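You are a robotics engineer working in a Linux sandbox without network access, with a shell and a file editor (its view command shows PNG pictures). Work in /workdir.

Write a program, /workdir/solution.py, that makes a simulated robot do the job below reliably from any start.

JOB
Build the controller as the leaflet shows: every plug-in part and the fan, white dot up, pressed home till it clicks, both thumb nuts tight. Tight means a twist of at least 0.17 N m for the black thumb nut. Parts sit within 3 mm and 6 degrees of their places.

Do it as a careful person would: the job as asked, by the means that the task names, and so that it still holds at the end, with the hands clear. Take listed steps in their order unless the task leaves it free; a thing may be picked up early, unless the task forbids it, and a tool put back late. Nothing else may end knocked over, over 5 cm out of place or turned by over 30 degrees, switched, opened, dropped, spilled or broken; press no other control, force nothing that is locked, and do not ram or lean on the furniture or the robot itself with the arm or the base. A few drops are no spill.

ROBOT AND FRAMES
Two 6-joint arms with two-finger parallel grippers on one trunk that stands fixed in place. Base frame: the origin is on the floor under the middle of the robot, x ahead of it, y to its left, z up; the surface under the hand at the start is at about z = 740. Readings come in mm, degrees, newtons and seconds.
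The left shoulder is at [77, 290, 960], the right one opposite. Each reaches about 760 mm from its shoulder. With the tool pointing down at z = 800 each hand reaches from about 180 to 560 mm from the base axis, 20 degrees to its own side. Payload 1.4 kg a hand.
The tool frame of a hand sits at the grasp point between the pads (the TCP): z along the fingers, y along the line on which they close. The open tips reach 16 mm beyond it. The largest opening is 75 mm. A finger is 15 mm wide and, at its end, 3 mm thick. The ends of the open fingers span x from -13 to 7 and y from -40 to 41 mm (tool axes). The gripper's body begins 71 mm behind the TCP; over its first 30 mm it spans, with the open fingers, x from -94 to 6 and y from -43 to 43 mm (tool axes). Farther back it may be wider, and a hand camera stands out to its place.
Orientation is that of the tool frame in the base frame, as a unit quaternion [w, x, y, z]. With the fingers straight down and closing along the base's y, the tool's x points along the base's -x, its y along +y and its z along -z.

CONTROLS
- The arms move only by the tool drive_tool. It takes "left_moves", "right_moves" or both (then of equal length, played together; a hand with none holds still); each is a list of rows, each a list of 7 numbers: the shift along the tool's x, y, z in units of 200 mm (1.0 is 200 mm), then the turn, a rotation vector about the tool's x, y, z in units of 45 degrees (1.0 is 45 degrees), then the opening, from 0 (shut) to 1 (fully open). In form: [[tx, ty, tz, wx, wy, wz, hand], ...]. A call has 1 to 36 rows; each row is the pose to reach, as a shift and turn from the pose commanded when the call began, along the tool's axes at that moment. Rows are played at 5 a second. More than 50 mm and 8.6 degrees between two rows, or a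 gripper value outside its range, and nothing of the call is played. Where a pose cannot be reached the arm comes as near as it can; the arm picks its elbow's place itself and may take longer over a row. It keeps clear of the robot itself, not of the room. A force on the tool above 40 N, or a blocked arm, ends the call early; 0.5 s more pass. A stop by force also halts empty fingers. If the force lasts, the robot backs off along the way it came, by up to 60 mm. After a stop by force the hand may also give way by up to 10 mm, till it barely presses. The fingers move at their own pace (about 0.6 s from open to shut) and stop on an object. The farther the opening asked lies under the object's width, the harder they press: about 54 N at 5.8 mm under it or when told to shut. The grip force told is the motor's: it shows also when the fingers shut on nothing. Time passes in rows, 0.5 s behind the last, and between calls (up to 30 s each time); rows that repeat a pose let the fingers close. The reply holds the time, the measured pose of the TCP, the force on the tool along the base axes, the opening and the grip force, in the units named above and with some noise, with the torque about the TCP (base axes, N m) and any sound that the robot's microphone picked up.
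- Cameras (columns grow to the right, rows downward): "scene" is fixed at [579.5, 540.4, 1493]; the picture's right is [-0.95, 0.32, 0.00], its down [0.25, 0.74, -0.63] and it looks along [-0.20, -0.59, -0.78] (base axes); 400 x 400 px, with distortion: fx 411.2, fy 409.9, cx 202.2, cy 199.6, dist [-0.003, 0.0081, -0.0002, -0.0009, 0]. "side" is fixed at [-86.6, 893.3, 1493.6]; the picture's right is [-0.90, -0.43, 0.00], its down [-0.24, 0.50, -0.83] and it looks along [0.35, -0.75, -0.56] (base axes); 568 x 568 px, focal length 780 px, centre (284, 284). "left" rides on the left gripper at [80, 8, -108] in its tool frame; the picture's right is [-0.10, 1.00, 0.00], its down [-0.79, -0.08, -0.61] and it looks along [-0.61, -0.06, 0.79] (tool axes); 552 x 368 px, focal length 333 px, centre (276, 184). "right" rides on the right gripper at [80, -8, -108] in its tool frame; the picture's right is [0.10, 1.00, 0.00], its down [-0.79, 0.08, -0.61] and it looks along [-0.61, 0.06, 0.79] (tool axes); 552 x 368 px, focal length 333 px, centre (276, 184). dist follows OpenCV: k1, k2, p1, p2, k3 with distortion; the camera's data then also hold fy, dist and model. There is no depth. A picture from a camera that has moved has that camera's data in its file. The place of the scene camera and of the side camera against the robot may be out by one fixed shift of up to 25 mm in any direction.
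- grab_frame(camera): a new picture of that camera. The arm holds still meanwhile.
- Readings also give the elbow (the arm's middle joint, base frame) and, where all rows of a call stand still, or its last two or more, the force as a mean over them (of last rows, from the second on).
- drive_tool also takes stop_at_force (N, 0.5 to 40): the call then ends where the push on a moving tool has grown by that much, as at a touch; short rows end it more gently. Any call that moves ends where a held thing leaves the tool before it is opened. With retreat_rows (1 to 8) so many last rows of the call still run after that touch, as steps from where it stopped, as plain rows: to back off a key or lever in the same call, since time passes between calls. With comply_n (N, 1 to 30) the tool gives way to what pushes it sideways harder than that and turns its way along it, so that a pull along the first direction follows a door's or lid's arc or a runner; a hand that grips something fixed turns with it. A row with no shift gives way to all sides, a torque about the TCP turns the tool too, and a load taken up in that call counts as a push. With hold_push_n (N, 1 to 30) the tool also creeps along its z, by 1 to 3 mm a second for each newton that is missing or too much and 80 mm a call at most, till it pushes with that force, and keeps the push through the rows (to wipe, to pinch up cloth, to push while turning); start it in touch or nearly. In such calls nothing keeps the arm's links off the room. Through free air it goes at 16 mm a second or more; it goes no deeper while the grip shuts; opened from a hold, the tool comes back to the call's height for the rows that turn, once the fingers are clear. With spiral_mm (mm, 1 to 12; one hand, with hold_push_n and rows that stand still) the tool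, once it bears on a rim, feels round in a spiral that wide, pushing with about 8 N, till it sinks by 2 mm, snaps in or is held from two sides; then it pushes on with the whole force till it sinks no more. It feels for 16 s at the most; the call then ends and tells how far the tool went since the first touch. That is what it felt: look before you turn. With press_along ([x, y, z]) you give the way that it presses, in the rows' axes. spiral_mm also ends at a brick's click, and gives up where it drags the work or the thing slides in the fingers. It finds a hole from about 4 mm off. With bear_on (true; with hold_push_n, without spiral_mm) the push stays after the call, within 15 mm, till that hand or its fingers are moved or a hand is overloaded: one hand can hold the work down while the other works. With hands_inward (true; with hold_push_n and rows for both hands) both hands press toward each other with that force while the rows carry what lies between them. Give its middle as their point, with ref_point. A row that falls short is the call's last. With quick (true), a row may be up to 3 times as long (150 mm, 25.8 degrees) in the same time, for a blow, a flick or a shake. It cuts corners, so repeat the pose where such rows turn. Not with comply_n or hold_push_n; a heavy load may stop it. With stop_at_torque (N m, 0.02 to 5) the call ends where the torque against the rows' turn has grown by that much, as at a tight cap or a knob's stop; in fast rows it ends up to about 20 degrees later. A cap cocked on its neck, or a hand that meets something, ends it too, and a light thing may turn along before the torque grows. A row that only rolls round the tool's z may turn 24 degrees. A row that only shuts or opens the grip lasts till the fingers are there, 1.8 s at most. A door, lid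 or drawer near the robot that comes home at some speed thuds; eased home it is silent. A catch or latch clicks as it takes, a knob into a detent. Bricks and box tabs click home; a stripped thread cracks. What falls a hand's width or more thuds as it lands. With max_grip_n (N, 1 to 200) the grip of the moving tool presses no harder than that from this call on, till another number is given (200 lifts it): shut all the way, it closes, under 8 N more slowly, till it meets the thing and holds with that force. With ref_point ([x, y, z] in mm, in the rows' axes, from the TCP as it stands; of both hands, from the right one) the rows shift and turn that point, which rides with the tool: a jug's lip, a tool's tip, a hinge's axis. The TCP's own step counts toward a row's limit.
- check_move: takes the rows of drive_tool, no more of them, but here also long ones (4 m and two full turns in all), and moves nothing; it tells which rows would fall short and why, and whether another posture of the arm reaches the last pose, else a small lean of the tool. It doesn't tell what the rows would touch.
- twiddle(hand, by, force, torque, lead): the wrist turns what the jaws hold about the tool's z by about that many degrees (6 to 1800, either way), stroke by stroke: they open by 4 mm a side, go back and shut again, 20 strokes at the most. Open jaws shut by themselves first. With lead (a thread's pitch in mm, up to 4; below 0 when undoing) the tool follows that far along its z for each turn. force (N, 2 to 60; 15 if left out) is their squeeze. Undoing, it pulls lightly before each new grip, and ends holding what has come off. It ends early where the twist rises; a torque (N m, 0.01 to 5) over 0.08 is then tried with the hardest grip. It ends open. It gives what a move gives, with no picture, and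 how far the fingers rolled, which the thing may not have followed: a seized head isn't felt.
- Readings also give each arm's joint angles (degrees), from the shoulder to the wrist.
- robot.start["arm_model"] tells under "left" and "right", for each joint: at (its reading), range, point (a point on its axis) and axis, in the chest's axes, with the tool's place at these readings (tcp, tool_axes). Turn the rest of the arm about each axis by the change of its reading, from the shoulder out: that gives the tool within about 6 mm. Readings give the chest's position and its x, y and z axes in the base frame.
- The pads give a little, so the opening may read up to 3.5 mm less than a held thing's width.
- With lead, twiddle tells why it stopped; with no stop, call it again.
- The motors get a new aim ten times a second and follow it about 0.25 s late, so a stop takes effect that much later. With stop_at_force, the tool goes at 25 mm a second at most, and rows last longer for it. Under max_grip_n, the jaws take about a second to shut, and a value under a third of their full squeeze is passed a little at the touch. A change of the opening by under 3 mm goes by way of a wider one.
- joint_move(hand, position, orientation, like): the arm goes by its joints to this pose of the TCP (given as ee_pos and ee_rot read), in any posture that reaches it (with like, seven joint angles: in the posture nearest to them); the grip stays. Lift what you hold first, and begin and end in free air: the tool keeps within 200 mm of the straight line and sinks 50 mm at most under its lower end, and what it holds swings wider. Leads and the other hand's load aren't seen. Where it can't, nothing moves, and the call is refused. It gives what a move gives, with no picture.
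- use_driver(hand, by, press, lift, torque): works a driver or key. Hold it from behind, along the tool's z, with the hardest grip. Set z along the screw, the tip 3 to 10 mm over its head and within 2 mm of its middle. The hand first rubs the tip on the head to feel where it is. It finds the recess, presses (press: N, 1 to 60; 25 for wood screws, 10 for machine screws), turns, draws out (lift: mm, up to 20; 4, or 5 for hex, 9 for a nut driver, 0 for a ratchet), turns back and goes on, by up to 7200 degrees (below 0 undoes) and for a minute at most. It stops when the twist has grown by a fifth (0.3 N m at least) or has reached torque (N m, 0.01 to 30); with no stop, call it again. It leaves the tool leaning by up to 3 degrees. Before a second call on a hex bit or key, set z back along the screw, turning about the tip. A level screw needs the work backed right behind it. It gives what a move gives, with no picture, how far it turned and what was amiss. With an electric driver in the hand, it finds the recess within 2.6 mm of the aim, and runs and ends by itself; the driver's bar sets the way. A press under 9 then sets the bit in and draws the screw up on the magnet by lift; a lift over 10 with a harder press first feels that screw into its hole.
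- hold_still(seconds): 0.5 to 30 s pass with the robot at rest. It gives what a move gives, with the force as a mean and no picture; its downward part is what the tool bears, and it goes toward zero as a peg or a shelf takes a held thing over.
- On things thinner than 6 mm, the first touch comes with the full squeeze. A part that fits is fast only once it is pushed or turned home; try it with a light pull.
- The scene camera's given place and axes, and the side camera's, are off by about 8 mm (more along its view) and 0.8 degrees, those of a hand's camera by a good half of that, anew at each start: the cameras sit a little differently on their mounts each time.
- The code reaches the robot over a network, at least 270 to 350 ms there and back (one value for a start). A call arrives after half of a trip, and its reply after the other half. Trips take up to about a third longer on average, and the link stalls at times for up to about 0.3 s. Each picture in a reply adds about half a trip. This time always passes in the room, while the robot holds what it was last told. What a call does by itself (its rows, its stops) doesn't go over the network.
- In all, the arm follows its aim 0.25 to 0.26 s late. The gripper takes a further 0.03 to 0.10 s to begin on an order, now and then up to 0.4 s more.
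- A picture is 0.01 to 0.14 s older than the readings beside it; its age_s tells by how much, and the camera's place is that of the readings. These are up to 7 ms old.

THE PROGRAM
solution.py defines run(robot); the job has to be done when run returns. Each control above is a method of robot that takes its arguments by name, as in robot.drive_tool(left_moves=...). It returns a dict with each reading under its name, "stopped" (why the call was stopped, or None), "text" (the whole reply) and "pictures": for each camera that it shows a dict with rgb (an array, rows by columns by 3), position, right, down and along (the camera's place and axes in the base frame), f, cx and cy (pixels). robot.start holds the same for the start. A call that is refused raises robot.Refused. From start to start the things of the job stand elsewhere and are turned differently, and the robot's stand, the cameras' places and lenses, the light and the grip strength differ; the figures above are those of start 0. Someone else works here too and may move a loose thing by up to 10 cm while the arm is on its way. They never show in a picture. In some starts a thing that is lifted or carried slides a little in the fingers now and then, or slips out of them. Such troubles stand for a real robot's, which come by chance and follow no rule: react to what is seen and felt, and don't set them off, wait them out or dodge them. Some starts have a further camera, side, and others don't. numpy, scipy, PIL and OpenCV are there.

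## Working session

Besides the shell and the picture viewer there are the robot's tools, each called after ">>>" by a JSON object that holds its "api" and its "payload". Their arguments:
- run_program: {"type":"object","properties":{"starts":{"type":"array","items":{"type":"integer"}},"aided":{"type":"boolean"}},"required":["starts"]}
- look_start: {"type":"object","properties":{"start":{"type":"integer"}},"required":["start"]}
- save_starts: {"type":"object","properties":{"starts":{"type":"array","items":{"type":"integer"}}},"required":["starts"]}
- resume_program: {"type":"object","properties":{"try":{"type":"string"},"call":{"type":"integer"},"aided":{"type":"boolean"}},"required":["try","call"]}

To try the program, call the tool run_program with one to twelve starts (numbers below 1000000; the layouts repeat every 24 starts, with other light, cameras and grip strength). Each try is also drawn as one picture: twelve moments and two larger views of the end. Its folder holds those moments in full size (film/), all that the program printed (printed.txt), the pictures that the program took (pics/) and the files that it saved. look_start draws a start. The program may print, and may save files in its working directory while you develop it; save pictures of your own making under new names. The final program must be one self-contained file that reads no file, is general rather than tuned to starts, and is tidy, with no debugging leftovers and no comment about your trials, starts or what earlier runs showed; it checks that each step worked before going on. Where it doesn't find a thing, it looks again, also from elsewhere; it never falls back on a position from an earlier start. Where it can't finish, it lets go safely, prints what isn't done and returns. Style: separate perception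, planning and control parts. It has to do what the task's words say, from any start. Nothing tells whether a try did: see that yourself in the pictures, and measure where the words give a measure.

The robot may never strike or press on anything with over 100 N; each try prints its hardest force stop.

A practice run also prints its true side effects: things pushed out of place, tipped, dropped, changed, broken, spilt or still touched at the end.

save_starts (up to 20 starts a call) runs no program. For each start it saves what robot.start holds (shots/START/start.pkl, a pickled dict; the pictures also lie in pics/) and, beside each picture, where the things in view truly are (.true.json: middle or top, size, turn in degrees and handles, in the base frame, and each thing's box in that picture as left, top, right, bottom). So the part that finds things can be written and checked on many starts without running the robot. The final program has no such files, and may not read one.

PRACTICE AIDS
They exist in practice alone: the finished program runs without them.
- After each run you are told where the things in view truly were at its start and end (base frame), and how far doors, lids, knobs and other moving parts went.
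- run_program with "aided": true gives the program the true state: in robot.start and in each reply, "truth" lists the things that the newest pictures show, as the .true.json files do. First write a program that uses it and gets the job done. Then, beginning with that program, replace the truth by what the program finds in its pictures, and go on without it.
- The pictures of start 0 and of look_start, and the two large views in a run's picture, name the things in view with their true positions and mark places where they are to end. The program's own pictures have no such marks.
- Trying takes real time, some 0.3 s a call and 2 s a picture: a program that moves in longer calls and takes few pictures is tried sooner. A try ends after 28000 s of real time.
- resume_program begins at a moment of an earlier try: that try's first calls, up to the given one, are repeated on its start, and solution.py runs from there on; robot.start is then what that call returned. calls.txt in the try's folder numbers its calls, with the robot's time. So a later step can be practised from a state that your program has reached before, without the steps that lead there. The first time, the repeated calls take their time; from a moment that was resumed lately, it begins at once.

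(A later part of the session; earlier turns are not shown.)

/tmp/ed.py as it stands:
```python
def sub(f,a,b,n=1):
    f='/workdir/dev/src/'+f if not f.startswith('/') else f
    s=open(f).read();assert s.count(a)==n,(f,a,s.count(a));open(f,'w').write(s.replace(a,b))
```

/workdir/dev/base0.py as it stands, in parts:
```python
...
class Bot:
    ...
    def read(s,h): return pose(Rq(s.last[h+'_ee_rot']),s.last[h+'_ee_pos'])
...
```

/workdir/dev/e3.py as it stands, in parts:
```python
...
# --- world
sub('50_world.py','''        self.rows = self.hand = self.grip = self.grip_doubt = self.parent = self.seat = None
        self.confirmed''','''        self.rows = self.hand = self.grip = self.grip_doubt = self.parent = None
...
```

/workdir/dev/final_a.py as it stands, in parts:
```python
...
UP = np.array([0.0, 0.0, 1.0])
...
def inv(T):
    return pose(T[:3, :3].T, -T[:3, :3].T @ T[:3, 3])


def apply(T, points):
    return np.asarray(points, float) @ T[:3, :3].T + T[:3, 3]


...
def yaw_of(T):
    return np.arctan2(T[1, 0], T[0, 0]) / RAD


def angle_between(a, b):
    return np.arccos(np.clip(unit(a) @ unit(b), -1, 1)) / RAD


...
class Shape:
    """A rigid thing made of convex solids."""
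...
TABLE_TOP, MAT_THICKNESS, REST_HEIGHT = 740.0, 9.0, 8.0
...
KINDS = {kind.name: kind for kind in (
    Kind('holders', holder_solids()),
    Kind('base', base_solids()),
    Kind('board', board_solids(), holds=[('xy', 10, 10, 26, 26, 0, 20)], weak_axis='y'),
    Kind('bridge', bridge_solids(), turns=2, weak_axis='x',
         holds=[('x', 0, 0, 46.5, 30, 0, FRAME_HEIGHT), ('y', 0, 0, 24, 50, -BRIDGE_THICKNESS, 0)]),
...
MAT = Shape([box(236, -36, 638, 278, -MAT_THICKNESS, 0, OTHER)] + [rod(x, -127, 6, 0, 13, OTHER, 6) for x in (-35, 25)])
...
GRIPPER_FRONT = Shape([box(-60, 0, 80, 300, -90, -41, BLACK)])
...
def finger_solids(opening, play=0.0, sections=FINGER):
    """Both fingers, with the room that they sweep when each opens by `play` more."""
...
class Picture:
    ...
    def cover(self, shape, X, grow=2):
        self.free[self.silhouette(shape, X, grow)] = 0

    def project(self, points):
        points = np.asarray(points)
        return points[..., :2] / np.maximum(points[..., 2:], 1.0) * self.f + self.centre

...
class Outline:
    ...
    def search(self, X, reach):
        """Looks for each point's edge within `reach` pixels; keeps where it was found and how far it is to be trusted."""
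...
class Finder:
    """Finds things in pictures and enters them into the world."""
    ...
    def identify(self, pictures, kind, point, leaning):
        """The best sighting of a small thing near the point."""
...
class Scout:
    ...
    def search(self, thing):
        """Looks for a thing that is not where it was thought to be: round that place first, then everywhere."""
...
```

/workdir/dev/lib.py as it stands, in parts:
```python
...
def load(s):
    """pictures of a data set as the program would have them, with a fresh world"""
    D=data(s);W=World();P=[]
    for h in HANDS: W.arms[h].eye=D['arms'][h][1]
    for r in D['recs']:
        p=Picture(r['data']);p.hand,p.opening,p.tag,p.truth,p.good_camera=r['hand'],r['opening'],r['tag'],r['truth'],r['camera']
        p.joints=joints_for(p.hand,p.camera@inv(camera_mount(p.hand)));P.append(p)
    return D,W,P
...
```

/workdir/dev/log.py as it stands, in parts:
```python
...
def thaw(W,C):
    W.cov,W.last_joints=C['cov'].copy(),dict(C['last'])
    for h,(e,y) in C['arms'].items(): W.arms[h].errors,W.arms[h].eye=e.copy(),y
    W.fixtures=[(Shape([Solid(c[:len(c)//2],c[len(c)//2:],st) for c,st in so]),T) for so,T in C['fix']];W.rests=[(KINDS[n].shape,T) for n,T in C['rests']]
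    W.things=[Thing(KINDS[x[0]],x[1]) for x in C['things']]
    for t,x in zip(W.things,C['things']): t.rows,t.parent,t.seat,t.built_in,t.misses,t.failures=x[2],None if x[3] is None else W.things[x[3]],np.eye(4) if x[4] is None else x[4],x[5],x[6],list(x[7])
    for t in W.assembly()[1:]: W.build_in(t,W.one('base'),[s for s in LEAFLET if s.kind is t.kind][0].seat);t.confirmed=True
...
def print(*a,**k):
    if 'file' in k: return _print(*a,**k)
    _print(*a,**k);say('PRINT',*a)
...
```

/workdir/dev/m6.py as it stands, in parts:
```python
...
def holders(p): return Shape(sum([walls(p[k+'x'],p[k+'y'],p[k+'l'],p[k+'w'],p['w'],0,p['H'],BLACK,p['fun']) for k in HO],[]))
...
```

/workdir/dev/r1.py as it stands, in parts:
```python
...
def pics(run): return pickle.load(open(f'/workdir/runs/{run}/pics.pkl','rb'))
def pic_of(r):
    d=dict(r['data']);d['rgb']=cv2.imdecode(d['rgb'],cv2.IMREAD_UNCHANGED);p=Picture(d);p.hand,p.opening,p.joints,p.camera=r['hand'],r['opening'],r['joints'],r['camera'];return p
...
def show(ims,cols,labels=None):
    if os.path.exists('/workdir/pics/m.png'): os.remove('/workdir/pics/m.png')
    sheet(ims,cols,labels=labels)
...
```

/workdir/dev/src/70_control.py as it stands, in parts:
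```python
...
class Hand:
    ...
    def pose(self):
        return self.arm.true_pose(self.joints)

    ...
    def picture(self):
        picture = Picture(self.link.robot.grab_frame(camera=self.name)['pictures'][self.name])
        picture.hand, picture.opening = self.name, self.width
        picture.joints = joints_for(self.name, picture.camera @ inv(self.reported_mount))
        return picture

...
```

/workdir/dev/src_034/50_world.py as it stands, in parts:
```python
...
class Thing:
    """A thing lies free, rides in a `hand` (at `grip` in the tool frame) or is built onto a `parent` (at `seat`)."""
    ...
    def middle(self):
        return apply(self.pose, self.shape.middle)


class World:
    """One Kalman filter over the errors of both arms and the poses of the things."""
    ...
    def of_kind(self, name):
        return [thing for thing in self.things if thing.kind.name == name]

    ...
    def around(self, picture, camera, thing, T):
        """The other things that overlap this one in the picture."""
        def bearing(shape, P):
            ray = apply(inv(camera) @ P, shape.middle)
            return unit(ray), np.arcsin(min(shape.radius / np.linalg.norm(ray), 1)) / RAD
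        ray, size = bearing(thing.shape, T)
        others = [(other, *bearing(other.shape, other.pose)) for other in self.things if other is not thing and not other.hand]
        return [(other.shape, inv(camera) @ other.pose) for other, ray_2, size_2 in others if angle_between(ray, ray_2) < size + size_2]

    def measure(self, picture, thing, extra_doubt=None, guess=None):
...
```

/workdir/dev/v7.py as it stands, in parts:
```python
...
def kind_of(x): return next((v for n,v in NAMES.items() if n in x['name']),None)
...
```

```bash
cd /workdir/dev; diff <(cat src/*.py) final_a.py | head -120; ls ../runs/036_start128; grep -n "identify driver\|SEARCH\|search ->\|enter driver\|== \|PRINT" ../runs/036_start128/log.txt | head -90; cat src/40_edges.py
```

```text
1545,1573d1544
< class Way:
<     """A straight line between two postures, bowed by `bends`: one row for its first half and one for its second.
< 
<     `lack` is by how much the hand or its load comes too close to something."""
< 
<     # What each bend does to the joints: lean the arm back, fold it, pitch the hand, turn the arm, swing the hand, roll it.
<     BENDS = np.array([[0, -1, 0, 1, 0, 0], [0, 0, 1, -1, 0, 0], *np.eye(6)[[3, 0, 4, 5]]])
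<     SHARES = np.linspace(0, 1, 61)[:, None]
< 
<     def __init__(self, world, hand, start, end, opening, bends):
<         load, obstacles, share = world.load_of(hand), world.obstacles() + [(LOW_AIR, np.eye(4))], self.SHARES
<         bow = np.abs(np.sin(np.pi * share)) ** 0.6 * np.c_[1 - share, share] @ bends @ self.BENDS
<         self.joints = np.clip(start + share * (end - start) + bow, np.min([JOINT_LOW, start, end], 0), np.max([JOINT_HIGH, start, end], 0))
<         self.bends, self.tools = bends, np.array([world.arms[hand].true_pose(joints) for joints in self.joints])
<         room = clearance(hand_shape(round(opening), 3), self.tools, obstacles, 25)
<         if load:
<             room = np.minimum(room, clearance(load.shape, self.tools @ load.grip, obstacles, 25))
<         from_start, to_end = (np.linalg.norm(self.tools[:, :3, 3] - self.tools[k, :3, 3], axis=1) for k in (0, -1))
<         lacks = np.minimum(22, np.minimum(room[0] - 2 + 0.2 * from_start, room[-1] - 2 + 0.2 * to_end)) - room
<         self.lack = lacks.max()
<         self.cost = self.lack + np.maximum(lacks, 0).mean() + 0.02 * np.linalg.norm(bends)
< 
<     def postures(self):
<         steps = [twist(inv(a) @ b) for a, b in zip(self.tools, self.tools[1:])]
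<         progress = np.cumsum([0] + [max(np.linalg.norm(s[:3]) / 38, np.linalg.norm(s[3:]) / 7.5, 1e-6) for s in steps])
<         marks = np.linspace(0, progress[-1], int(progress[-1]) + 2)[1:]
<         return np.array([np.interp(marks, progress, column) for column in self.joints.T]).T
< 
< 
1744,1745c1715,1717
<         """Postures from start to end, close enough together for the robot, that bow round whatever is in the way."""
<         way, best = functools.partial(Way, self.world, hand, start, end, opening), None
---
>         """Postures from start to end, close enough together for the robot, that arch over whatever is in the way."""
>         arm, load, obstacles = self.world.arms[hand], self.world.load_of(hand), self.world.obstacles() + [(LOW_AIR, np.eye(4))]
>         best = None
1747,1749c1719,1734
<             arch = way(np.array([[lean, fold, 0, 0, 0, 0]] * 2))
<             best = arch if best is None or arch.lack < best.lack else best
<             if arch.lack <= 0:
---
>             def posture(share):
>                 joints = start + share * (end - start)
>                 arch = np.sin(np.pi * share) ** 0.6 if 0 < share < 1 else 0.0
>                 joints = joints + arch * np.array([0, -lean, fold, lean - fold, 0, 0])
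>                 return np.clip(joints, np.minimum(JOINT_LOW, np.minimum(start, end)), np.maximum(JOINT_HIGH, np.maximum(start, end)))
>             fine = np.array([posture(share) for share in np.linspace(0, 1, 61)])
>             tools = np.array([arm.true_pose(joints) for joints in fine])
>             room = clearance(hand_shape(round(opening), 3), tools, obstacles, 25)
>             if load:
>                 room = np.minimum(room, clearance(load.shape, tools @ load.grip, obstacles, 25))
>             from_start, to_end = (np.linalg.norm(tools[:, :3, 3] - tools[k, :3, 3], axis=1) for k in (0, -1))
>             wanted = np.minimum(22, np.minimum(room[0] - 2 + 0.2 * from_start, room[-1] - 2 + 0.2 * to_end))
>             lack = (wanted - room).max()
>             if best is None or lack < best[0]:
>                 best = lack, fine, tools
>             if lack <= 0:
1751,1754c1736,1740
<         for size, half, bend in itertools.product((20, 20, 10, 10, 5), ((1, 1), (1, 0), (0, 1)), np.eye(6)):
<             if best.lack > 3:
<                 best = min(best, *[way(best.bends + sign * size * np.outer(half, bend)) for sign in (1, -1)], key=lambda way: way.cost)
<         return best.postures()
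---
>         _, fine, tools = best
>         steps = [twist(inv(a) @ b) for a, b in zip(tools, tools[1:])]
>         progress = np.cumsum([0] + [max(np.linalg.norm(s[:3]) / 38, np.linalg.norm(s[3:]) / 7.5, 1e-6) for s in steps])
>         marks = np.linspace(0, progress[-1], int(progress[-1]) + 2)[1:]
>         return np.array([np.interp(marks, progress, column) for column in fine.T]).T
2440,2441d2425
< 
< 
calls.txt
film
film.png
log.txt
pics
pics.pkl
printed.txt
routes.pkl
solution.py
state139.pkl
state167.pkl
state185.pkl
state211.pkl
state26.pkl
state301.pkl
state351.pkl
state372.pkl
state73.pkl
state98.pkl
19:  enter driver [397. 123. 759.] m1.55  [err [ 7.1 -7.9 -0.3] y-2 t0/0]
20:  enter driver [716.  33. 749.] m1.42  [err [  8.5 -13.8  -1.1] y3 t180/180]
21:  enter driver [329. -90. 750.] m1.34  [err [ 2.9 -6.3 -0.4] y2 t0/0]
28:== board c26 t36 cpu11
45:== processor c73 t119 cpu15
56:== processor c98 t163 cpu19
73:== driver c139 t240 cpu24
76:   identify driver [386. 124. 759.] -> [387. 124. 758.] merit 1.81 tilt 0
77:  enter driver [387. 124. 758.] m1.81  [err [ 8.1 -7.2 -1.2] y-1 t0/0]
86:== driver c167 t288 cpu27
89:   identify driver [715.  33. 749.] -> [722.  39. 751.] merit 1.65 tilt 179
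90:  enter driver [721.  38. 751.] m1.65  [err [12.6 -8.5  1.2] y-1 t179/180]
93:== driver c185 t341 cpu39
96:   identify driver [330. -90. 749.] -> [330. -90. 749.] merit 1.54 tilt 0
97:  enter driver [330. -90. 750.] m1.54  [err [ 3.9 -5.8 -0.4] y-2 t0/0]
106:== driver c211 t389 cpu44
109:   identify driver [682.  51. 751.] -> [672.  47. 748.] merit 0.75 tilt 180
111:   identify driver [673.  47. 748.] -> [673.  48. 749.] merit 0.68 tilt 180
112:  SEARCH driver
119:   identify driver [670.  50. 749.] -> [670.  52. 749.] merit 0.81 tilt 179
122:   identify driver [671.  53. 749.] -> [670.  51. 749.] merit 0.76 tilt 179
137:   identify driver [666.  49. 759.] -> [670.  50. 751.] merit 0.99 tilt 179
139:   identify driver [670.  50. 751.] -> [670.  50. 750.] merit 1.00 tilt 179
156:   identify driver [671.  49. 751.] -> [671.  50. 750.] merit 0.88 tilt 178
158:   identify driver [671.  50. 750.] -> [670.  49. 750.] merit 0.84 tilt 175
159:  search -> False
160:PRINT Trying again: no driver was found.
161:== driver c301 t578 cpu72
162:  SEARCH driver
177:   identify driver [666.  46. 757.] -> [670.  50. 752.] merit 1.03 tilt 180
178:  enter driver [670.  50. 752.] m1.03  [err [  7.2 -12.8   1.6] y-1 t180/180]
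179:  search -> True
187:== driver c351 t668 cpu88
190:   identify driver [415. 299. 748.] -> [416. 301. 751.] merit 1.24 tilt 180
191:  enter driver [417. 302. 751.] m1.24  [err [11.6 -6.1  0.8] y-1 t179/180]
198:== driver c372 t707 cpu95
201:   identify driver [331. 156. 750.] -> [332. 151. 750.] merit 1.39 tilt 95
202:  enter driver [332. 151. 750.] m1.39  [err [ 9.2 -7.3 -1.2] y-3 t94/100]
209:PRINT Stopped: no driver was found.
210:PRINT Not done: driver, fuse, relay, terminal, terminal, spacer, spacer, bridge, nut, nut, fan
# ======================================================================================================================
# Perception: fitting shapes to the edges in pictures
# ======================================================================================================================

HUES = {GREEN: (-0.65, 1, -0.35), YELLOW: (0.6, 0.4, -1), ORANGE: (1, -0.3, -0.7), RED: (1, -0.6, -0.4),
        PURPLE: (0.45, -1, 0.55), BLUE: (-0.6, -0.4, 1)}
LIGHTNESS = {BLACK: 0, HOLE: 0, GREY: 1, OTHER: 2, WHITE: 3, IVORY: 3}


def contrast_table():
    """For the stuffs inside and outside of an edge: the colour direction in which the inside exceeds the outside.

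    A row of zeros stands for an edge of unknown sign."""
    table = np.zeros((MIRROR + 1, MIRROR + 1, 3))
    for inside, outside in itertools.permutations(range(MIRROR), 2):
        if inside in HUES or outside in HUES:
            table[inside, outside] = unit(np.subtract(HUES.get(inside, (0, 0, 0)), HUES.get(outside, (0, 0, 0))))
        elif inside in LIGHTNESS and outside in LIGHTNESS:
            table[inside, outside] = np.sign(LIGHTNESS[inside] - LIGHTNESS[outside]) / 3
    return table


CONTRAST = contrast_table()


def sample(image, pixels):
    pixels = np.asarray(pixels, np.float32)
    grid = pixels.reshape(len(pixels), -1, 2)
    found = cv2.remap(image, grid[..., 0], grid[..., 1], cv2.INTER_LINEAR, borderMode=cv2.BORDER_REPLICATE)
    return found.reshape(pixels.shape[:-1] + image.shape[2:])


class Picture:
    """One picture of a hand's camera. `free` is 1 where it shows the room and not the hand."""

    def __init__(self, data):
        self.rgb = np.asarray(data['rgb'], np.float32)
        self.smooth = cv2.GaussianBlur(self.rgb, (0, 0), 0.6)
        self.f = float(data['f'])
        self.centre = np.array([data['cx'], data['cy']]) - 0.5
        self.height, self.width = self.rgb.shape[:2]
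        self.free = np.ones((self.height, self.width), np.float32)
        u, _, v = np.linalg.svd(np.array([data['right'], data['down'], data['along']], float).T)
        self.camera = pose(u @ v, data['position'])
        self.likenesses = {}

    def fill(self, mask, corners, value):
        """Paints a convex solid whose corners are given in the camera's frame."""
        if corners[:, 2].max() > 20:
            hull = cv2.convexHull(np.round(np.clip(self.project(corners), -4000, 4000) * 8).astype(np.int32))
            cv2.fillConvexPoly(mask, hull, value, shift=3)

    def silhouette(self, shape, X, grow=0):
        mask = np.zeros((self.height, self.width), np.uint8)
        for solid in shape.solids:
            self.fill(mask, apply(X, solid.corners), 1)
        return cv2.dilate(mask, np.ones((2 * grow + 1,) * 2, np.uint8)) > 0

    def cover(self, shape, X, grow=2):
        self.free[self.silhouette(shape, X, grow)] = 0

    def project(self, points):
        points = np.asarray(points)
        return points[..., :2] / np.maximum(points[..., 2:], 1.0) * self.f + self.centre

    def rays(self, pixels):
        pixels = np.asarray(pixels, float)
        return np.concatenate([(pixels - self.centre) / self.f, np.ones(pixels.shape[:-1] + (1,))], -1)

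    def shows(self, pixels, border=2):
        pixels = np.asarray(pixels)
        inside = (pixels > border).all(-1) & (pixels < [self.width - 1 - border, self.height - 1 - border]).all(-1)
        return inside & (sample(self.free, pixels) > 0.99) if len(pixels) else inside


class Outline:
    """Points on those edges of a shape that a picture should show if the shape is at X in the camera's frame.

    `others` are (shape, pose in the camera's frame) of things that may hide it or lie behind it."""

    def __init__(self, picture, shape, X, others=(), spacing=3.0, creases=False, margin=1.6):
        self.picture = picture
        eye = inv(X)[:3, 3]
        facing = shape.planes[:, :3] @ eye > shape.planes[:, 3]
        a, b, f, g = shape.edges.T
        crease = facing[f] & facing[g] & ((shape.planes[f, :3] * shape.planes[g, :3]).sum(1) < 0.3) & creases
        corners = apply(X, shape.corners)
        pixels = picture.project(corners)
        chosen = np.flatnonzero(((facing[f] != facing[g]) | crease) & (corners[a, 2] > 30) & (corners[b, 2] > 30))
        lengths = np.minimum(np.linalg.norm(pixels[a[chosen]] - pixels[b[chosen]], axis=1), 900)
        counts = np.diff(np.round(np.r_[0, np.cumsum(lengths)] / spacing)).astype(int)
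        edge = np.repeat(chosen, counts)
        share = (np.arange(len(edge)) - np.repeat(np.cumsum(counts) - counts, counts) + 0.5) / np.repeat(counts, counts)
        points = shape.corners[a[edge]] + share[:, None] * (shape.corners[b[edge]] - shape.corners[a[edge]])
        at = picture.project(apply(X, points))
        seen = picture.shows(at)
        edge, share, points, at = edge[seen], share[seen], points[seen], at[seen]
        normal = unit(pixels[b[edge]] - pixels[a[edge]])[:, ::-1] * [1, -1]
        depth = apply(X, points)[:, 2]
        owner = shape.edge_owner[edge]

        def hit(offset):
            rays = picture.rays(at + offset * normal)
            solid, reach = shape.cast(eye, rays @ X[:3, :3])
            stuff = shape.stuff[solid]
            for other, Y in others:
                solid_2, reach_2 = other.cast(inv(Y)[:3, 3], rays @ Y[:3, :3])
                nearer = reach_2 < reach
                solid, stuff = np.where(nearer, -2, solid), np.where(nearer, other.stuff[solid_2], stuff)
                reach = np.minimum(reach, reach_2)
            return solid, stuff, reach

        (solid_m, stuff_m, reach_m), (solid_p, stuff_p, reach_p) = hit(-0.1), hit(0.1)
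        own_m = (solid_m == owner) & (np.abs(reach_m - depth) < 1.5)
        own_p = (solid_p == owner) & (np.abs(reach_p - depth) < 1.5)
        good = np.where(crease[edge], own_m & own_p, (own_m | own_p) & (stuff_m != stuff_p))
        good &= (hit(-margin)[1] == stuff_m) & (hit(margin)[1] == stuff_p)
        good &= (stuff_m != MIRROR) & (stuff_p != MIRROR)
        flip = own_p & ~own_m
        self.edge, self.share, self.points = edge[good], share[good], points[good]
        self.along = unit(shape.corners[b[edge]] - shape.corners[a[edge]])[good] * np.where(flip, -1, 1)[good, None]
        self.inside, self.outside = np.where(flip, stuff_p, stuff_m)[good], np.where(flip, stuff_m, stuff_p)[good]

    def locate(self, X):
        """The points in the camera's frame, their pixels, and the outward normals in the picture."""
        points = apply(X, self.points)
        at = self.picture.project(points)
        ahead = self.picture.project(points + self.along @ X[:3, :3].T)
        return points, at, unit(ahead - at)[:, ::-1] * [1, -1]

    def response(self, drop):
        """How well each point's fall of colour across its edge (points along the first axis) suits the stuffs there.

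        The shaded side of a spacer may be darker than the table."""
        direction = CONTRAST[self.inside, self.outside][:, None]
        signed = direction.any(2) & ((self.inside != IVORY) | (self.outside != OTHER))[:, None]
        return np.where(signed, (drop * direction).sum(2), np.linalg.norm(drop, axis=2) / np.sqrt(3))

    def slide(self, X, prior):
        """The pose, within the prior, that shifts the outline as a whole best onto edges."""
        _, at, normal = self.locate(X)
        middle = self.points.mean(0)
        ray = apply(X, middle)
        J = np.c_[np.eye(2), -ray[:2] / ray[2]] * (self.picture.f / ray[2]) @ X[:3, :3] @ np.c_[np.eye(3), -skew(middle) * RAD]
        doubt = J @ prior @ J.T + np.eye(2) * 0.1
        steps = np.arange(-32, 33) * 1.5
        shifts = np.stack(np.meshgrid(steps, steps), -1).reshape(-1, 2)
        distance = (shifts @ np.linalg.inv(doubt) * shifts).sum(1)
        shifts, distance = shifts[distance < 12], distance[distance < 12]
        pixels, across = at[:, None] + shifts, 1.5 * normal[:, None]
        drop = sample(self.picture.smooth, pixels - across) - sample(self.picture.smooth, pixels + across)
        score = (np.clip(self.response(drop), -5, 25) * self.picture.shows(pixels)).mean(0) * (1 - 0.02 * distance)
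        return X @ untwist(prior @ J.T @ np.linalg.solve(doubt, shifts[score.argmax()]))

    def search(self, X, reach):
        """Looks for each point's edge within `reach` pixels; keeps where it was found and how far it is to be trusted."""
        _, at, normal = self.locate(X)
        if not len(at):
            self.found, self.normal, self.trust = at, normal, np.zeros(0)
            return
        steps = np.arange(-reach - 1.5, reach + 1.51, 0.5)
        line = at[:, None] + steps[None, :, None] * normal[:, None]
        side = (normal[:, ::-1] * [1, -1])[:, None] * 0.8
        profile = (sample(self.picture.smooth, line - side) + sample(self.picture.smooth, line + side)) / 2
        response = self.response(profile[:, :-4] - profile[:, 4:])
        middle, offsets = response[:, 1:-1], steps[3:-3]
        peaks = (middle >= response[:, :-2]) & (middle > response[:, 2:]) & self.picture.shows(line[:, 3:-3])
        strength = np.where(peaks, np.maximum(middle, 0), 0)
        k = (np.sqrt(strength) * np.exp(-0.5 * (offsets / reach) ** 2)).argmax(1)
        rows = np.arange(len(k))
        before, peak, after = response[rows, k], response[rows, k + 1], response[rows, k + 2]
        fine = np.clip(0.25 * (before - after) / np.minimum(before - 2 * peak + after, -1e-6), -0.5, 0.5)
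        self.found, self.normal = at + (offsets[k] + fine)[:, None] * normal, normal
        self.trust = np.clip((strength[rows, k] - 3) / 12, 0, 1)

    def misfit(self, X):
        """Each point's distance from its edge in pixels, and its change with a twist of the shape in its own frame."""
        points = apply(X, self.points)
        error = ((self.picture.project(points) - self.found) * self.normal).sum(1)
        pull = np.c_[self.normal, -(self.normal * points[:, :2]).sum(1) / points[:, 2]] * (self.picture.f / points[:, 2:])
        pull = pull @ X[:3, :3]
        return error, np.c_[pull, np.cross(self.points, pull) * RAD]

    def equations(self, X, scale):
        """Robust normal equations for that twist. They allow that blur moves all edges a little inward or outward."""
        error, J = self.misfit(X)
        J = np.c_[J, np.ones(len(J)), -error]
        weight = self.trust / (1 + (error / scale) ** 2) ** 2 / max(scale, 1.0) ** 2
        N = (J * weight[:, None]).T @ J
        N = N - np.outer(N[6], N[6]) / (N[6, 6] + 1 / 0.3 ** 2)
        return N[:6, :6], N[:6, 7]

    def support(self, X, tolerance=0.8):
        """The share of the points that lie on an edge."""
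        if not len(self.points):
            return 0.0
        return float(np.mean(np.minimum(3 * self.trust, 1) * np.exp(-0.5 * (self.misfit(X)[0] / tolerance) ** 2)))


class Fit:
    """Refines the pose X of a shape in the camera's frame. `prior` is the covariance of X's twist in its own frame.

    It sets out from the `guess`, or else from where the outline as a whole fits best. It keeps the pose, its `twist` from X,
    the `information` that the picture gives about it, and the outline's `support`."""

    def __init__(self, picture, shape, X, prior, others=(), guess=None):
        start, stiffness, X = X, np.linalg.inv(prior), X if guess is None else guess
        spacing = 3.5 if shape.radius > 60 else 2.0
        self.information, self.support = np.zeros((6, 6)), 0.0
        outline = Outline(picture, shape, X, others, 2 * spacing)
        if len(outline.points) > 5:
            X = outline.slide(X, prior) if guess is None else X
            turning = np.sqrt(np.trace(prior[3:, 3:])) * RAD * shape.radius * picture.f / max(X[2, 3], 80)
            for reach in [r for r in (12, 8, 5) if r < 2 + 1.5 * turning] + [3, 2, 2]:
                outline = Outline(picture, shape, X, others, spacing)
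                outline.search(X, reach)
                for scale in (reach, reach / 2, reach / 3):
                    self.information, pull = outline.equations(X, scale)
                    X = X @ untwist(np.linalg.solve(self.information + stiffness, pull - stiffness @ twist(inv(start) @ X)))
            self.support = outline.support(X)
        self.pose, self.twist, self.outline = X, twist(inv(start) @ X), outline
        self.surprise = self.twist @ stiffness @ self.twist
        self.seen = len(outline.points) * spacing

    def good(self, support=0.5):
        return self.seen > 30 and self.support > support and self.surprise < 40


def locate_camera(picture, hand, opening):
    """The camera's pose in the tool frame, from the outline of the open fingers in its own picture."""
    fingers, nominal = Shape(finger_solids(opening, sections=FINGER[:3])), inv(camera_mount(hand))
    picture.free[int(0.64 * picture.height):] = 0
    outline = Outline(picture, fingers, nominal, spacing=4, margin=0.5)
    points, _, normal = outline.locate(nominal)
    shifts = np.array(list(itertools.product(np.arange(-13, 13.1), np.arange(-10.5, 10.6, 0.7), np.arange(-13, 13.1))))
    pixels = picture.project(points + (shifts @ nominal[:3, :3].T)[:, None])
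    grey = np.log(cv2.GaussianBlur(picture.rgb.mean(2), (0, 0), 1) + 20)
    rise = np.clip(sample(grey, pixels + 2 * normal) - sample(grey, pixels - 2 * normal), -0.1, 0.35)
    best = shifts[(rise * np.where(outline.points[:, 2] > 5, 2, 1)).sum(1).argmax()]
    fit = Fit(picture, fingers, nominal @ shift(*best), spread(3, 3, 3, 0.2, 0.2, 0.2), guess=nominal @ shift(*best))
    return inv(fit.pose), fit.support
```

```bash
cd /workdir/dev; sed -n 86,125p ../runs/036_start128/log.txt | cut -c1-220; cat > i1.py <<'E'
from r1 import *
P=pics('036_start128')
ims=[]
for k in (44,45,46,50,51,52,65,66):
    r=P[k];p=pic_of(r);c=apply(inv(r['camera']),np.array([671,50,750.]));u=p.project(c);rr=45*p.f/c[2]
    M=np.array([[2*rr/240,0,u[0]-rr],[0,2*rr/240,u[1]-rr]]);ims.append(cv2.warpAffine(p.rgb.astype(np.uint8),M,(240,240),flags=cv2.INTER_CUBIC|cv2.WARP_INVERSE_MAP))
show(ims,4)
E
timeout 120 python3 i1.py
```

```text
== driver c167 t288 cpu27
   look#36 c170 r  
   look#37 c172 r  
   identify driver [715.  33. 749.] -> [722.  39. 751.] merit 1.65 tilt 179
  enter driver [721.  38. 751.] m1.65  [err [12.6 -8.5  1.2] y-1 t179/180]
  DRAG driver left [-38.  14.   0.] lean 53 [ 21.  76.  49.   5.  80. -80.]
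   look#38 c175 l dri59 
== driver c185 t341 cpu39
   look#39 c187 l boa66 bas76 spa73 spa88 ter82 
   look#40 c190 r ter75 
   identify driver [330. -90. 749.] -> [330. -90. 749.] merit 1.54 tilt 0
  enter driver [330. -90. 750.] m1.54  [err [ 3.9 -5.8 -0.4] y-2 t0/0]
  pick c190 right final=True w13.7 at[330. -91. 769.] lean5 q[ 42.  34. 111.  30.  85. -43.] grasp[ 0.   1.5 28.7] open8 risk0.9
   look#41 c192 r boa83 bas76 spa81 dri79 
   close w12.9
   shut w12.9 off [ 0.1 -0.7  0.3]  [err [ 4.  -5.7 -0.6] y-1 t0/0]
   look#42 c204 r *dri76 bas80 boa86 hol93  [err [ 4.7 -7.9 -0.4] y-1 t0/0]
    push25 c207 [ 0.7 -1.9 -0.8] y-0.4 F[-2 -1  2] Tz0.02 w12.9  5 (right hand): it sank and bears again, or is held from two sides [-1.1, -0.4, -5.3] heard: snap
   look#43 c211 r bas78 boa90/17 hol94 dri94 rel55 
   left at [-0.1  0.2 -0.8 -0.2  0.  -0.4] True  [err [ 4.9 -7.7 -1.2] y-1 t0/0]
== driver c211 t389 cpu44
   look#44 c214 l  
   look#45 c216 l nut73 
   identify driver [682.  51. 751.] -> [672.  47. 748.] merit 0.75 tilt 180
   look#46 c218 l  
   identify driver [673.  47. 748.] -> [673.  48. 749.] merit 0.68 tilt 180
  SEARCH driver
   look#47 c220 l hol85 
   look#48 c222 l hol97 
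   look#49 c225 r hol94 
   look#50 c227 r hol77 
   ROUTE c227 right room 25/5/12 [ 23.  75.  37.  24.  61. -28.] [ 39.  74.  38.  24. 116.  25.]
   look#51 c229 r hol52 
   identify driver [670.  50. 749.] -> [670.  52. 749.] merit 0.81 tilt 179
   ROUTE c229 right room 14/1/25 [ 39.  77.  33.  26. 116.  25.] [-46.   4. 104.  70.  90.   2.]
   look#52 c232 l nut67 
   identify driver [671.  53. 749.] -> [670.  51. 749.] merit 0.76 tilt 179
   look#53 c234 l boa55 bas78 rel90 ter72 
   look#54 c236 l hol93 rel65 
   look#55 c238 l hol95 
```

View /workdir/pics/m.png

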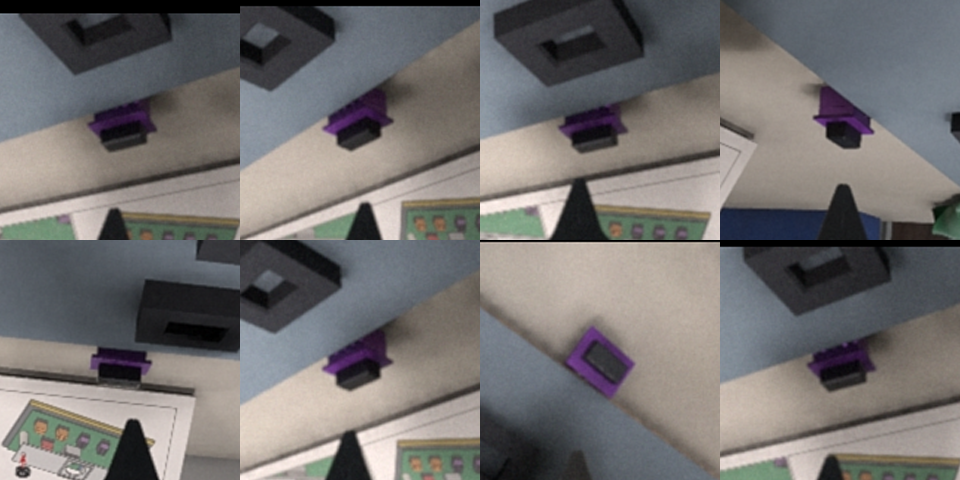

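```bash
cd /workdir/dev; cat > i2.py <<'E'
from r1 import *
exec(open('/workdir/dev/log.py').read().split('def _freeze')[1].join(['def _freeze','']).split('def _attempt')[0])
def world_at(run,call):
    fs=sorted((int(re.search(r'state(\d+)',f).group(1)),f) for f in glob.glob(f'/workdir/runs/{run}/state*.pkl'))
    f=[f for c,f in fs if c<=call][-1];W=World();thaw(W,pickle.load(open(f,'rb')));return W
def ident(run,looks,name,point,P=None):
    P=P or pics(run);r=P[looks[-1]];W=world_at(run,r['call'])
    W.things=[]
    for n,T,h,b in r['things']:
        t=Thing(KINDS[n],T);t.built_in=b;W.things.append(t)
    ps=[]
    for k in looks:
        p=pic_of(P[k]);tc=inv(P[k]['eye']);p.cover(GRIPPER_FRONT,tc);p.cover(Shape(finger_solids(p.opening)),tc);ps.append(p)
    s=Finder(W).identify(ps,KINDS[name],np.array(point,float),True)
    tr=[x for x in r['truth'] or [] if kind_of(x)==name];tr=min(tr,key=lambda x:np.linalg.norm(np.array(x['centre'])-s.middle)) if tr else None
    print(run,looks,name,s.middle.round(1),'merit %.2f tilt %.0f yaw %.0f'%(s.merit,angle_between(s.pose[:3,2],UP),yaw_of(s.pose)),tr and (np.round(tr['centre']),tr['tilt'],tr['yaw']),flush=True)
    return s,ps,W
if __name__=='__main__':
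    P=pics('036_start128')
    for l in ((44,45),(44,45,46),(50,51),(50,51,52),(65,66),(65,66,67),(83,84),(97,98)):
        ident('036_start128',l,'driver',(671,50,750),P)
E
timeout 300 python3 i2.py
python3 - <<'E'
import sys;sys.path.insert(0,'/workdir/dev')
from ed import sub
sub('50_world.py','''        """The other things that overlap this one in the picture."""''','''        """The other things that overlap this one in the picture; for one that lies on the table, also the mat."""''')
sub('50_world.py','''        return [(other.shape, inv(camera) @ other.pose) for other, ray_2, size_2 in others if angle_between(ray, ray_2) < size + size_2]
''','''        found = [(other.shape, other.pose) for other, ray_2, size_2 in others if angle_between(ray, ray_2) < size + size_2]
        if not thing.kind.large and apply(T, thing.shape.corners)[:, 2].min() < TABLE_TOP + MAT_THICKNESS / 2:
            found += [(MAT, holders.pose) for holders in self.of_kind('holders')]
        return [(shape, inv(camera) @ P) for shape, P in found]
''')
E
timeout 300 python3 i2.py
```

```text
036_start128 (44, 45) driver [667.8  52.  751. ] merit 0.85 tilt 167 yaw -168 (array([663.,  63., 750.]), 180, -2.0)
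036_start128 (44, 45, 46) driver [673.2  47.4 748.3] merit 0.75 tilt 180 yaw 179 (array([663.,  63., 750.]), 180, -2.0)
036_start128 (50, 51) driver [670.2  52.1 749. ] merit 0.80 tilt 179 yaw 175 (array([663.,  63., 750.]), 180, -2.0)
036_start128 (50, 51, 52) driver [670.2  52.1 749. ] merit 0.75 tilt 179 yaw 175 (array([663.,  63., 750.]), 180, -2.0)
036_start128 (65, 66) driver [669.8  49.7 750.8] merit 1.00 tilt 179 yaw 177 (array([663.,  63., 750.]), 180, -2.0)
036_start128 (65, 66, 67) driver [670.3  49.7 749.9] merit 1.00 tilt 179 yaw 177 (array([663.,  63., 750.]), 180, -2.0)
036_start128 (83, 84) driver [674.2  45.2 747.6] merit 1.02 tilt 180 yaw -179 (array([663.,  63., 750.]), 180, -2.0)
036_start128 (97, 98) driver [670.2  50.1 751.5] merit 1.03 tilt 180 yaw 177 (array([663.,  63., 750.]), 180, -2.0)
036_start128 (44, 45) driver [672.6  48.3 748.5] merit 1.15 tilt 180 yaw 179 (array([663.,  63., 750.]), 180, -2.0)
036_start128 (44, 45, 46) driver [673.1  47.5 748.4] merit 1.19 tilt 180 yaw 179 (array([663.,  63., 750.]), 180, -2.0)
036_start128 (50, 51) driver [669.3  50.1 749.9] merit 1.19 tilt 179 yaw 175 (array([663.,  63., 750.]), 180, -2.0)
036_start128 (50, 51, 52) driver [669.3  49.9 749.9] merit 1.06 tilt 179 yaw 175 (array([663.,  63., 750.]), 180, -2.0)
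036_start128 (65, 66) driver [669.9  50.  750.7] merit 1.28 tilt 179 yaw 177 (array([663.,  63., 750.]), 180, -2.0)
036_start128 (65, 66, 67) driver [670.3  50.  750.2] merit 1.25 tilt 179 yaw 177 (array([663.,  63., 750.]), 180, -2.0)
036_start128 (83, 84) driver [674.3  45.  747.6] merit 1.35 tilt 179 yaw -4 (array([663.,  63., 750.]), 180, -2.0)
036_start128 (97, 98) driver [670.2  50.  750.7] merit 1.36 tilt 180 yaw 177 (array([663.,  63., 750.]), 180, -2.0)
```

```bash
cd /workdir/dev; grep -l idcases *.py; for f in $(grep -l idcases *.py); do echo "--- $f"; cat $f; done; ls ../runs | sed 's/_.*//' | uniq -c | tail -20; ls ../runs/*/pics.pkl | wc -l
```

```text
v7.py
v8.py
v9.py
--- v7.py
from v6 import *
NAMES={'fan bridge':'bridge','main board':'board','controller base':'base','thumb nut':'nut','black fan':'fan','terminal':'terminal','processor':'processor','driver':'driver','fuse':'fuse','spacer':'spacer','relay':'relay'}
def kind_of(x): return next((v for n,v in NAMES.items() if n in x['name']),None)
def collect():
    rng=np.random.default_rng(0);cases=[]
    for run in sorted(glob.glob('/workdir/runs/02[2469]_start*')):
        name=run.split('/')[-1];P=pics(name);L=open(run+'/log.txt').read().splitlines();seen=set()
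        for i,l in enumerate(L):
            m=re.match(r'\s+identify (\w+) \[(.*?)\] -> .* merit (\S+)',l)
            if not m or m[1]=='spacer' or not('look#' in L[i-1] and 'look#' in L[i-2]): continue
            ks=[int(re.search(r'look#(\d+)',L[j])[1]) for j in (i-2,i-1)];pt=np.array(m[2].split(),float)
            tr=[x for k in ks for x in P[k]['truth'] or [] if kind_of(x)==m[1] and np.linalg.norm(np.array(x['centre'])-pt)<32]
            if not tr: continue
            x=min(tr,key=lambda x:np.linalg.norm(np.array(x['centre'])-pt))
            if x['tilt']>8 or float(m[3])<1.1 or rng.random()<0.06:
                W=world_at(name,P[ks[1]]);cases.append(dict(run=name,ks=ks,kind=m[1],pt=pt,truth=x,recs=[P[k] for k in ks],merit=float(m[3])))
    pickle.dump(cases,open('idcases.pkl','wb'));print(len(cases),sum(c['truth']['tilt']>8 for c in cases))
def one(c):
    W=world_at(c['run'],c['recs'][1]);k=KINDS[c['kind']];t=time.time()
    s=Finder(W).identify([prepared(r) for r in c['recs']],k,c['pt'],True);x=c['truth'];tilt=angle_between(s.pose[:3,2],UP)
    dy=0 if k.round or x['tilt']>50 else abs(wrap(yaw_of(s.pose)-x['yaw'],360/len(k.symmetries)))
    ok=abs(tilt-x['tilt'])<10 and dy<12 and abs(s.middle[2]-x['centre'][2])<4
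    return ok,s.merit,f"{c['run'][1:3]}_{c['run'][9:]} {c['ks'][1]} {c['kind']} m{s.merit:.2f} tilt {tilt:.0f}/{x['tilt']:.0f} dy{dy:.0f} dz{s.middle[2]-x['centre'][2]:.0f}",time.time()-t
if __name__=='__main__':
    if 'collect' in sys.argv: collect()
    import multiprocessing as mp
    cases=pickle.load(open('idcases.pkl','rb'))
    with mp.Pool(2) as p: R=p.map(one,cases,4)
    for ok,m,l,t in R:
        if not ok or m<1: print('  ',{(1,0):'weak ',(0,0):'miss ',(0,1):'WRONG'}[int(ok),int(m>=1)],l)
    print('good',sum(ok and m>=1 for ok,m,_,_ in R),'weak',sum(ok and m<1 for ok,m,_,_ in R),'miss',sum(not ok and m<1 for ok,m,_,_ in R),'wrong',sum(not ok and m>=1 for ok,m,_,_ in R),'time %.2f'%np.mean([r[3] for r in R]))
--- v8.py
from v7 import *
cases=pickle.load(open('idcases.pkl','rb'));ims=[]
for key in [('024_start66',142),('022_start50',13),('029_start88',17),('026_start74',13)]:
    c=[c for c in cases if (c['run'],c['ks'][1])==key][0];W=world_at(c['run'],c['recs'][1]);k=KINDS[c['kind']];ps=[prepared(r) for r in c['recs']]
    s=Finder(W).identify(ps,k,c['pt'],True);ims+=[draw(p,k,T,s.middle,k.shape.radius*1.6,260) for T in (None,s.pose) for p in ps]
    print(key,c['truth']['centre'],c['truth']['tilt'],s.middle.round())
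show(ims,4)
--- v9.py
from v7 import *
from collections import Counter
c=Counter()
for run in sorted(glob.glob('/workdir/runs/02[69]_start*')):
    P=pics(run.split('/')[-1])
    s={(kind_of(x),round(x['tilt'])) for p in P[:6] for x in p['truth'] or [] if kind_of(x) in('nut','fan','spacer') and x['tilt']>5}
    print(int(run[-2:])%24,s,end='; ')
    for l in open(run+'/log.txt'):
        m=re.match(r'\s+enter (nut|fan) .* t(\d+)/(\d+)\]',l)
        if m and abs(int(m[2])-int(m[3]))>20: print('\n',run[-11:],l.strip())
cases=pickle.load(open('idcases.pkl','rb'))
for c in cases:
  if c['kind']=='nut':
    W=world_at(c['run'],c['recs'][1]);k=KINDS['nut'];ps=[prepared(r) for r in c['recs']];F=Finder(W);g=W.ground(c['pt'][:2])
    ev=[{BLACK:F.unexplained(p,BLACK)} for p in ps];o=[]
    for sc,T,l in best_attitudes(ps,ev,k,c['pt'],(g,g),False): T,s=F.polish(ps,k,T,l);o.append(f'{angle_between(T[:3,2],UP):.0f}:{sc:.2f}/{s:.2f}/z{apply(T,k.shape.middle)[2]-g:.1f}')
    print(c['run'],c['ks'],c['truth']['tilt'],o)
      1 017
      1 018
     10 019
      2 020
      1 021
     12 022
      3 023
     12 024
      1 025
     12 026
      1 027
      1 028
     12 029
     12 030
      1 031
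      1 032
      1 033
     12 034
     12 035
      2 036
78
```

```bash
cd /workdir/dev; grep -n "look#9[5-9] \|look#10[0-9] " -A2 ../runs/036_start121/log.txt | cut -c1-200 | head -60
```

```text
244:   look#95 c429 r *nut63 bas96 boa80 bri54 hol91  [err [11.4  0.8 -0.2] y0 t0/1]
245:   look#96 c431 r *nut59 bas97 boa81 bri58 hol90  [err [11.6  1.5 -0.5] y0 t0/0]
246-    push4 c434 [0.9 0.4 6.8]  F[-1  0  6] Tz0.03 w23.7  
247-    turn28 [-0.2  0.7  5.9] F[ 0 -2 10] Tz0.06 w23.7  
--
266:   look#97 c506 r bas99 bri89 boa92 nut84 fan86 nut93 
267-   left at [-0.2  0.   0.4  0.   0.2  0. ] True  [err [11.8  0.9 -0.1] y0 t0/0]
268-== nut c506 t1053 cpu78
269:   look#98 c508 r  
270:   look#99 c510 r  
271-   identify nut [ 236. -349.  747.] -> [ 235. -348.  750.] merit 1.72 tilt 180
272-  enter nut [ 235. -348.  751.] m1.72  [err [10.6  0.8  3.8] y0 t178/0]
--
274:   look#100 c512 r nut91 
275-   close w22.6
276-   shut w22.6 off [ 1.2 -0.4 -0.3]  [err [10.9  0.7  4. ] y0 t178/0]
--
280:   look#101 c526 r *nut68  [err [10.7 -0.1  3.3] y0 t177/3]
281-    push4 c529 [ 313.4 -144.5  -57. ]  F[ 0 -2  3] Tz0.03 w22.4  max 47 N
282-== nut c532 t1124 cpu110
283:   look#102 c534 r fan94 
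284:   look#103 c536 r fan96 
285-   identify nut [ 235. -344.  751.] -> [ 237. -344.  753.] merit 1.30 tilt 137
286-  enter nut [ 237. -344.  753.] m1.30  [err [13.7 -1.5  6.3] y0 t137/0]
--
289:   look#104 c538 r nut30 
290-   close w8.0
291-PRINT Trying again: the fingers missed the nut.
--
293:   look#105 c550 r  
294:   look#106 c552 r fan96 
295-   identify nut [ 237. -344.  753.] -> [ 228. -346.  747.] merit 0.52 tilt 39
296:   look#107 c554 r  
297-   identify nut [ 178. -254.  752.] -> [ 178. -254.  747.] merit 0.00 tilt 0
298-  SEARCH nut
299:   look#108 c556 r boa82 bas94 fan97 bri69 
300:   look#109 c558 r bas98 boa90 
301-   look#110 c560 r bas92 boa95 bri67 hol97 
302-   look#111 c562 r  
```

```bash
cd /workdir/dev; cat v6.py | head -30; (time timeout 560 python3 v7.py) 2>&1 | tail -40
```

```text
from r1 import *
from q2 import thaw
def world_at(run,r):
    fs=sorted(glob.glob(f'/workdir/runs/{run}/state*.pkl'),key=lambda s:int(re.search(r'state(\d+)',s)[1]))
    W=World();thaw(W,pickle.load(open(fs[0],'rb')));W.things=[]
    for n,T,h,b in r['things']:
        t=Thing(KINDS[n],T);t.hand,t.built_in=h,b;W.things.append(t)
    return W
def prepared(r):
    p=pic_of(r);tc=inv(r['eye']);p.cover(GRIPPER_FRONT,tc);p.cover(Shape(finger_solids(p.opening)),tc);return p
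def draw(p,kind,T,c,mm=50,size=300):
    u=p.project(apply(inv(p.camera),c));r=mm*p.f/apply(inv(p.camera),c)[2];s=size/(2*r)
    M=np.array([[1/s,0,u[0]-r],[0,1/s,u[1]-r]]);im=cv2.warpAffine((255*(p.rgb/255)**.75).astype(np.uint8),M,(size,size),flags=cv2.INTER_CUBIC|cv2.WARP_INVERSE_MAP)
    if T is not None:
        X=inv(p.camera)@T;o=Outline(p,kind.shape,X,spacing=2)
        for v in (o.locate(X)[1] if len(o.points) else []): cv2.circle(im,tuple(int(w) for w in (v-u+r)*s*16),14,(255,0,0),-1,cv2.LINE_AA,4)
    return im
if __name__=='__main__':
    run='029_start91';P=pics(run);k=KINDS['processor'];c=np.array([668,238,757.]);W=world_at(run,P[22]);F=Finder(W)
    ps=[prepared(P[i]) for i in (20,21,22)];old=[T for n,T,h,b in P[19]['things'] if n=='processor'][0]
    s=F.identify(ps[:2],k,c,True);print(s.merit,F.polish(ps[:2],k,old,False))
    good=F.polish(ps[:2],k,old,False)[0]
    ev=[{st:F.unexplained(p,st) for st in (BLUE,BLACK)} for p in ps[:2]]
    for sc,T,l in best_attitudes(ps[:2],ev,k,c,W.ground(c[:2]),True): print(sc,l,twist(inv(good)@T).round(),F.polish(ps[:2],k,T,l)[1])
    print(W.ground(c[:2]),apply(good,k.shape.corners)[:,2].min(),apply(good,k.shape.middle))
    show([draw(p,k,T,c) for T in (None,s.pose,good) for p in ps],3)
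   weak  22_51 21 terminal m0.35 tilt 1/0 dy0 dz-1
   weak  22_51 24 terminal m0.00 tilt 0/0 dy11 dz-0
   weak  22_51 75 terminal m0.53 tilt 0/0 dy1 dz-0
   weak  22_51 107 terminal m0.53 tilt 1/0 dy1 dz-1
   weak  22_51 131 terminal m0.51 tilt 1/0 dy1 dz-1
   miss  22_57 53 relay m0.00 tilt 0/0 dy87 dz0
   miss  22_57 69 relay m0.55 tilt 0/0 dy85 dz2
   miss  22_57 81 relay m0.36 tilt 8/0 dy84 dz2
   WRONG 22_58 69 terminal m1.42 tilt 91/90 dy0 dz5
   weak  22_59 22 processor m0.83 tilt 1/0 dy1 dz-1
   WRONG 24_66 142 nut m1.41 tilt 180/0 dy0 dz2
   miss  24_68 62 terminal m0.00 tilt 0/0 dy67 dz-9
   WRONG 26_74 13 processor m1.41 tilt 14/20 dy8 dz-5
   WRONG 26_75 55 driver m1.96 tilt 15/0 dy2 dz0
   WRONG 26_75 81 driver m1.90 tilt 13/0 dy0 dz0
   WRONG 26_75 107 driver m1.98 tilt 13/0 dy0 dz0
   WRONG 26_75 133 driver m1.95 tilt 14/0 dy1 dz0
   WRONG 26_75 159 driver m1.93 tilt 14/0 dy1 dz0
   WRONG 26_75 185 driver m1.98 tilt 14/0 dy0 dz0
   WRONG 26_75 211 driver m1.96 tilt 14/0 dy0 dz0
   WRONG 26_75 237 driver m1.97 tilt 14/0 dy1 dz0
   WRONG 26_75 263 driver m1.99 tilt 13/0 dy1 dz0
   WRONG 26_75 289 driver m1.95 tilt 14/0 dy0 dz0
   WRONG 26_75 315 driver m1.95 tilt 14/0 dy0 dz0
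   WRONG 26_75 341 driver m1.94 tilt 14/0 dy1 dz0
   miss  26_80 53 driver m0.00 tilt 0/100 dy0 dz-1
   miss  26_80 88 driver m0.00 tilt 0/100 dy0 dz-1
   weak  26_80 95 driver m0.58 tilt 96/100 dy0 dz1
   WRONG 29_88 17 processor m1.08 tilt 1/0 dy2 dz5
   weak  29_90 113 nut m0.00 tilt 0/0 dy0 dz0
   miss  29_91 13 processor m0.95 tilt 35/24 dy5 dz2
   miss  29_91 140 processor m0.99 tilt 22/24 dy12 dz2
good 145 weak 8 miss 8 wrong 16 time 0.84

real	1m16.569s
user	2m23.643s
sys	0m5.467s
```

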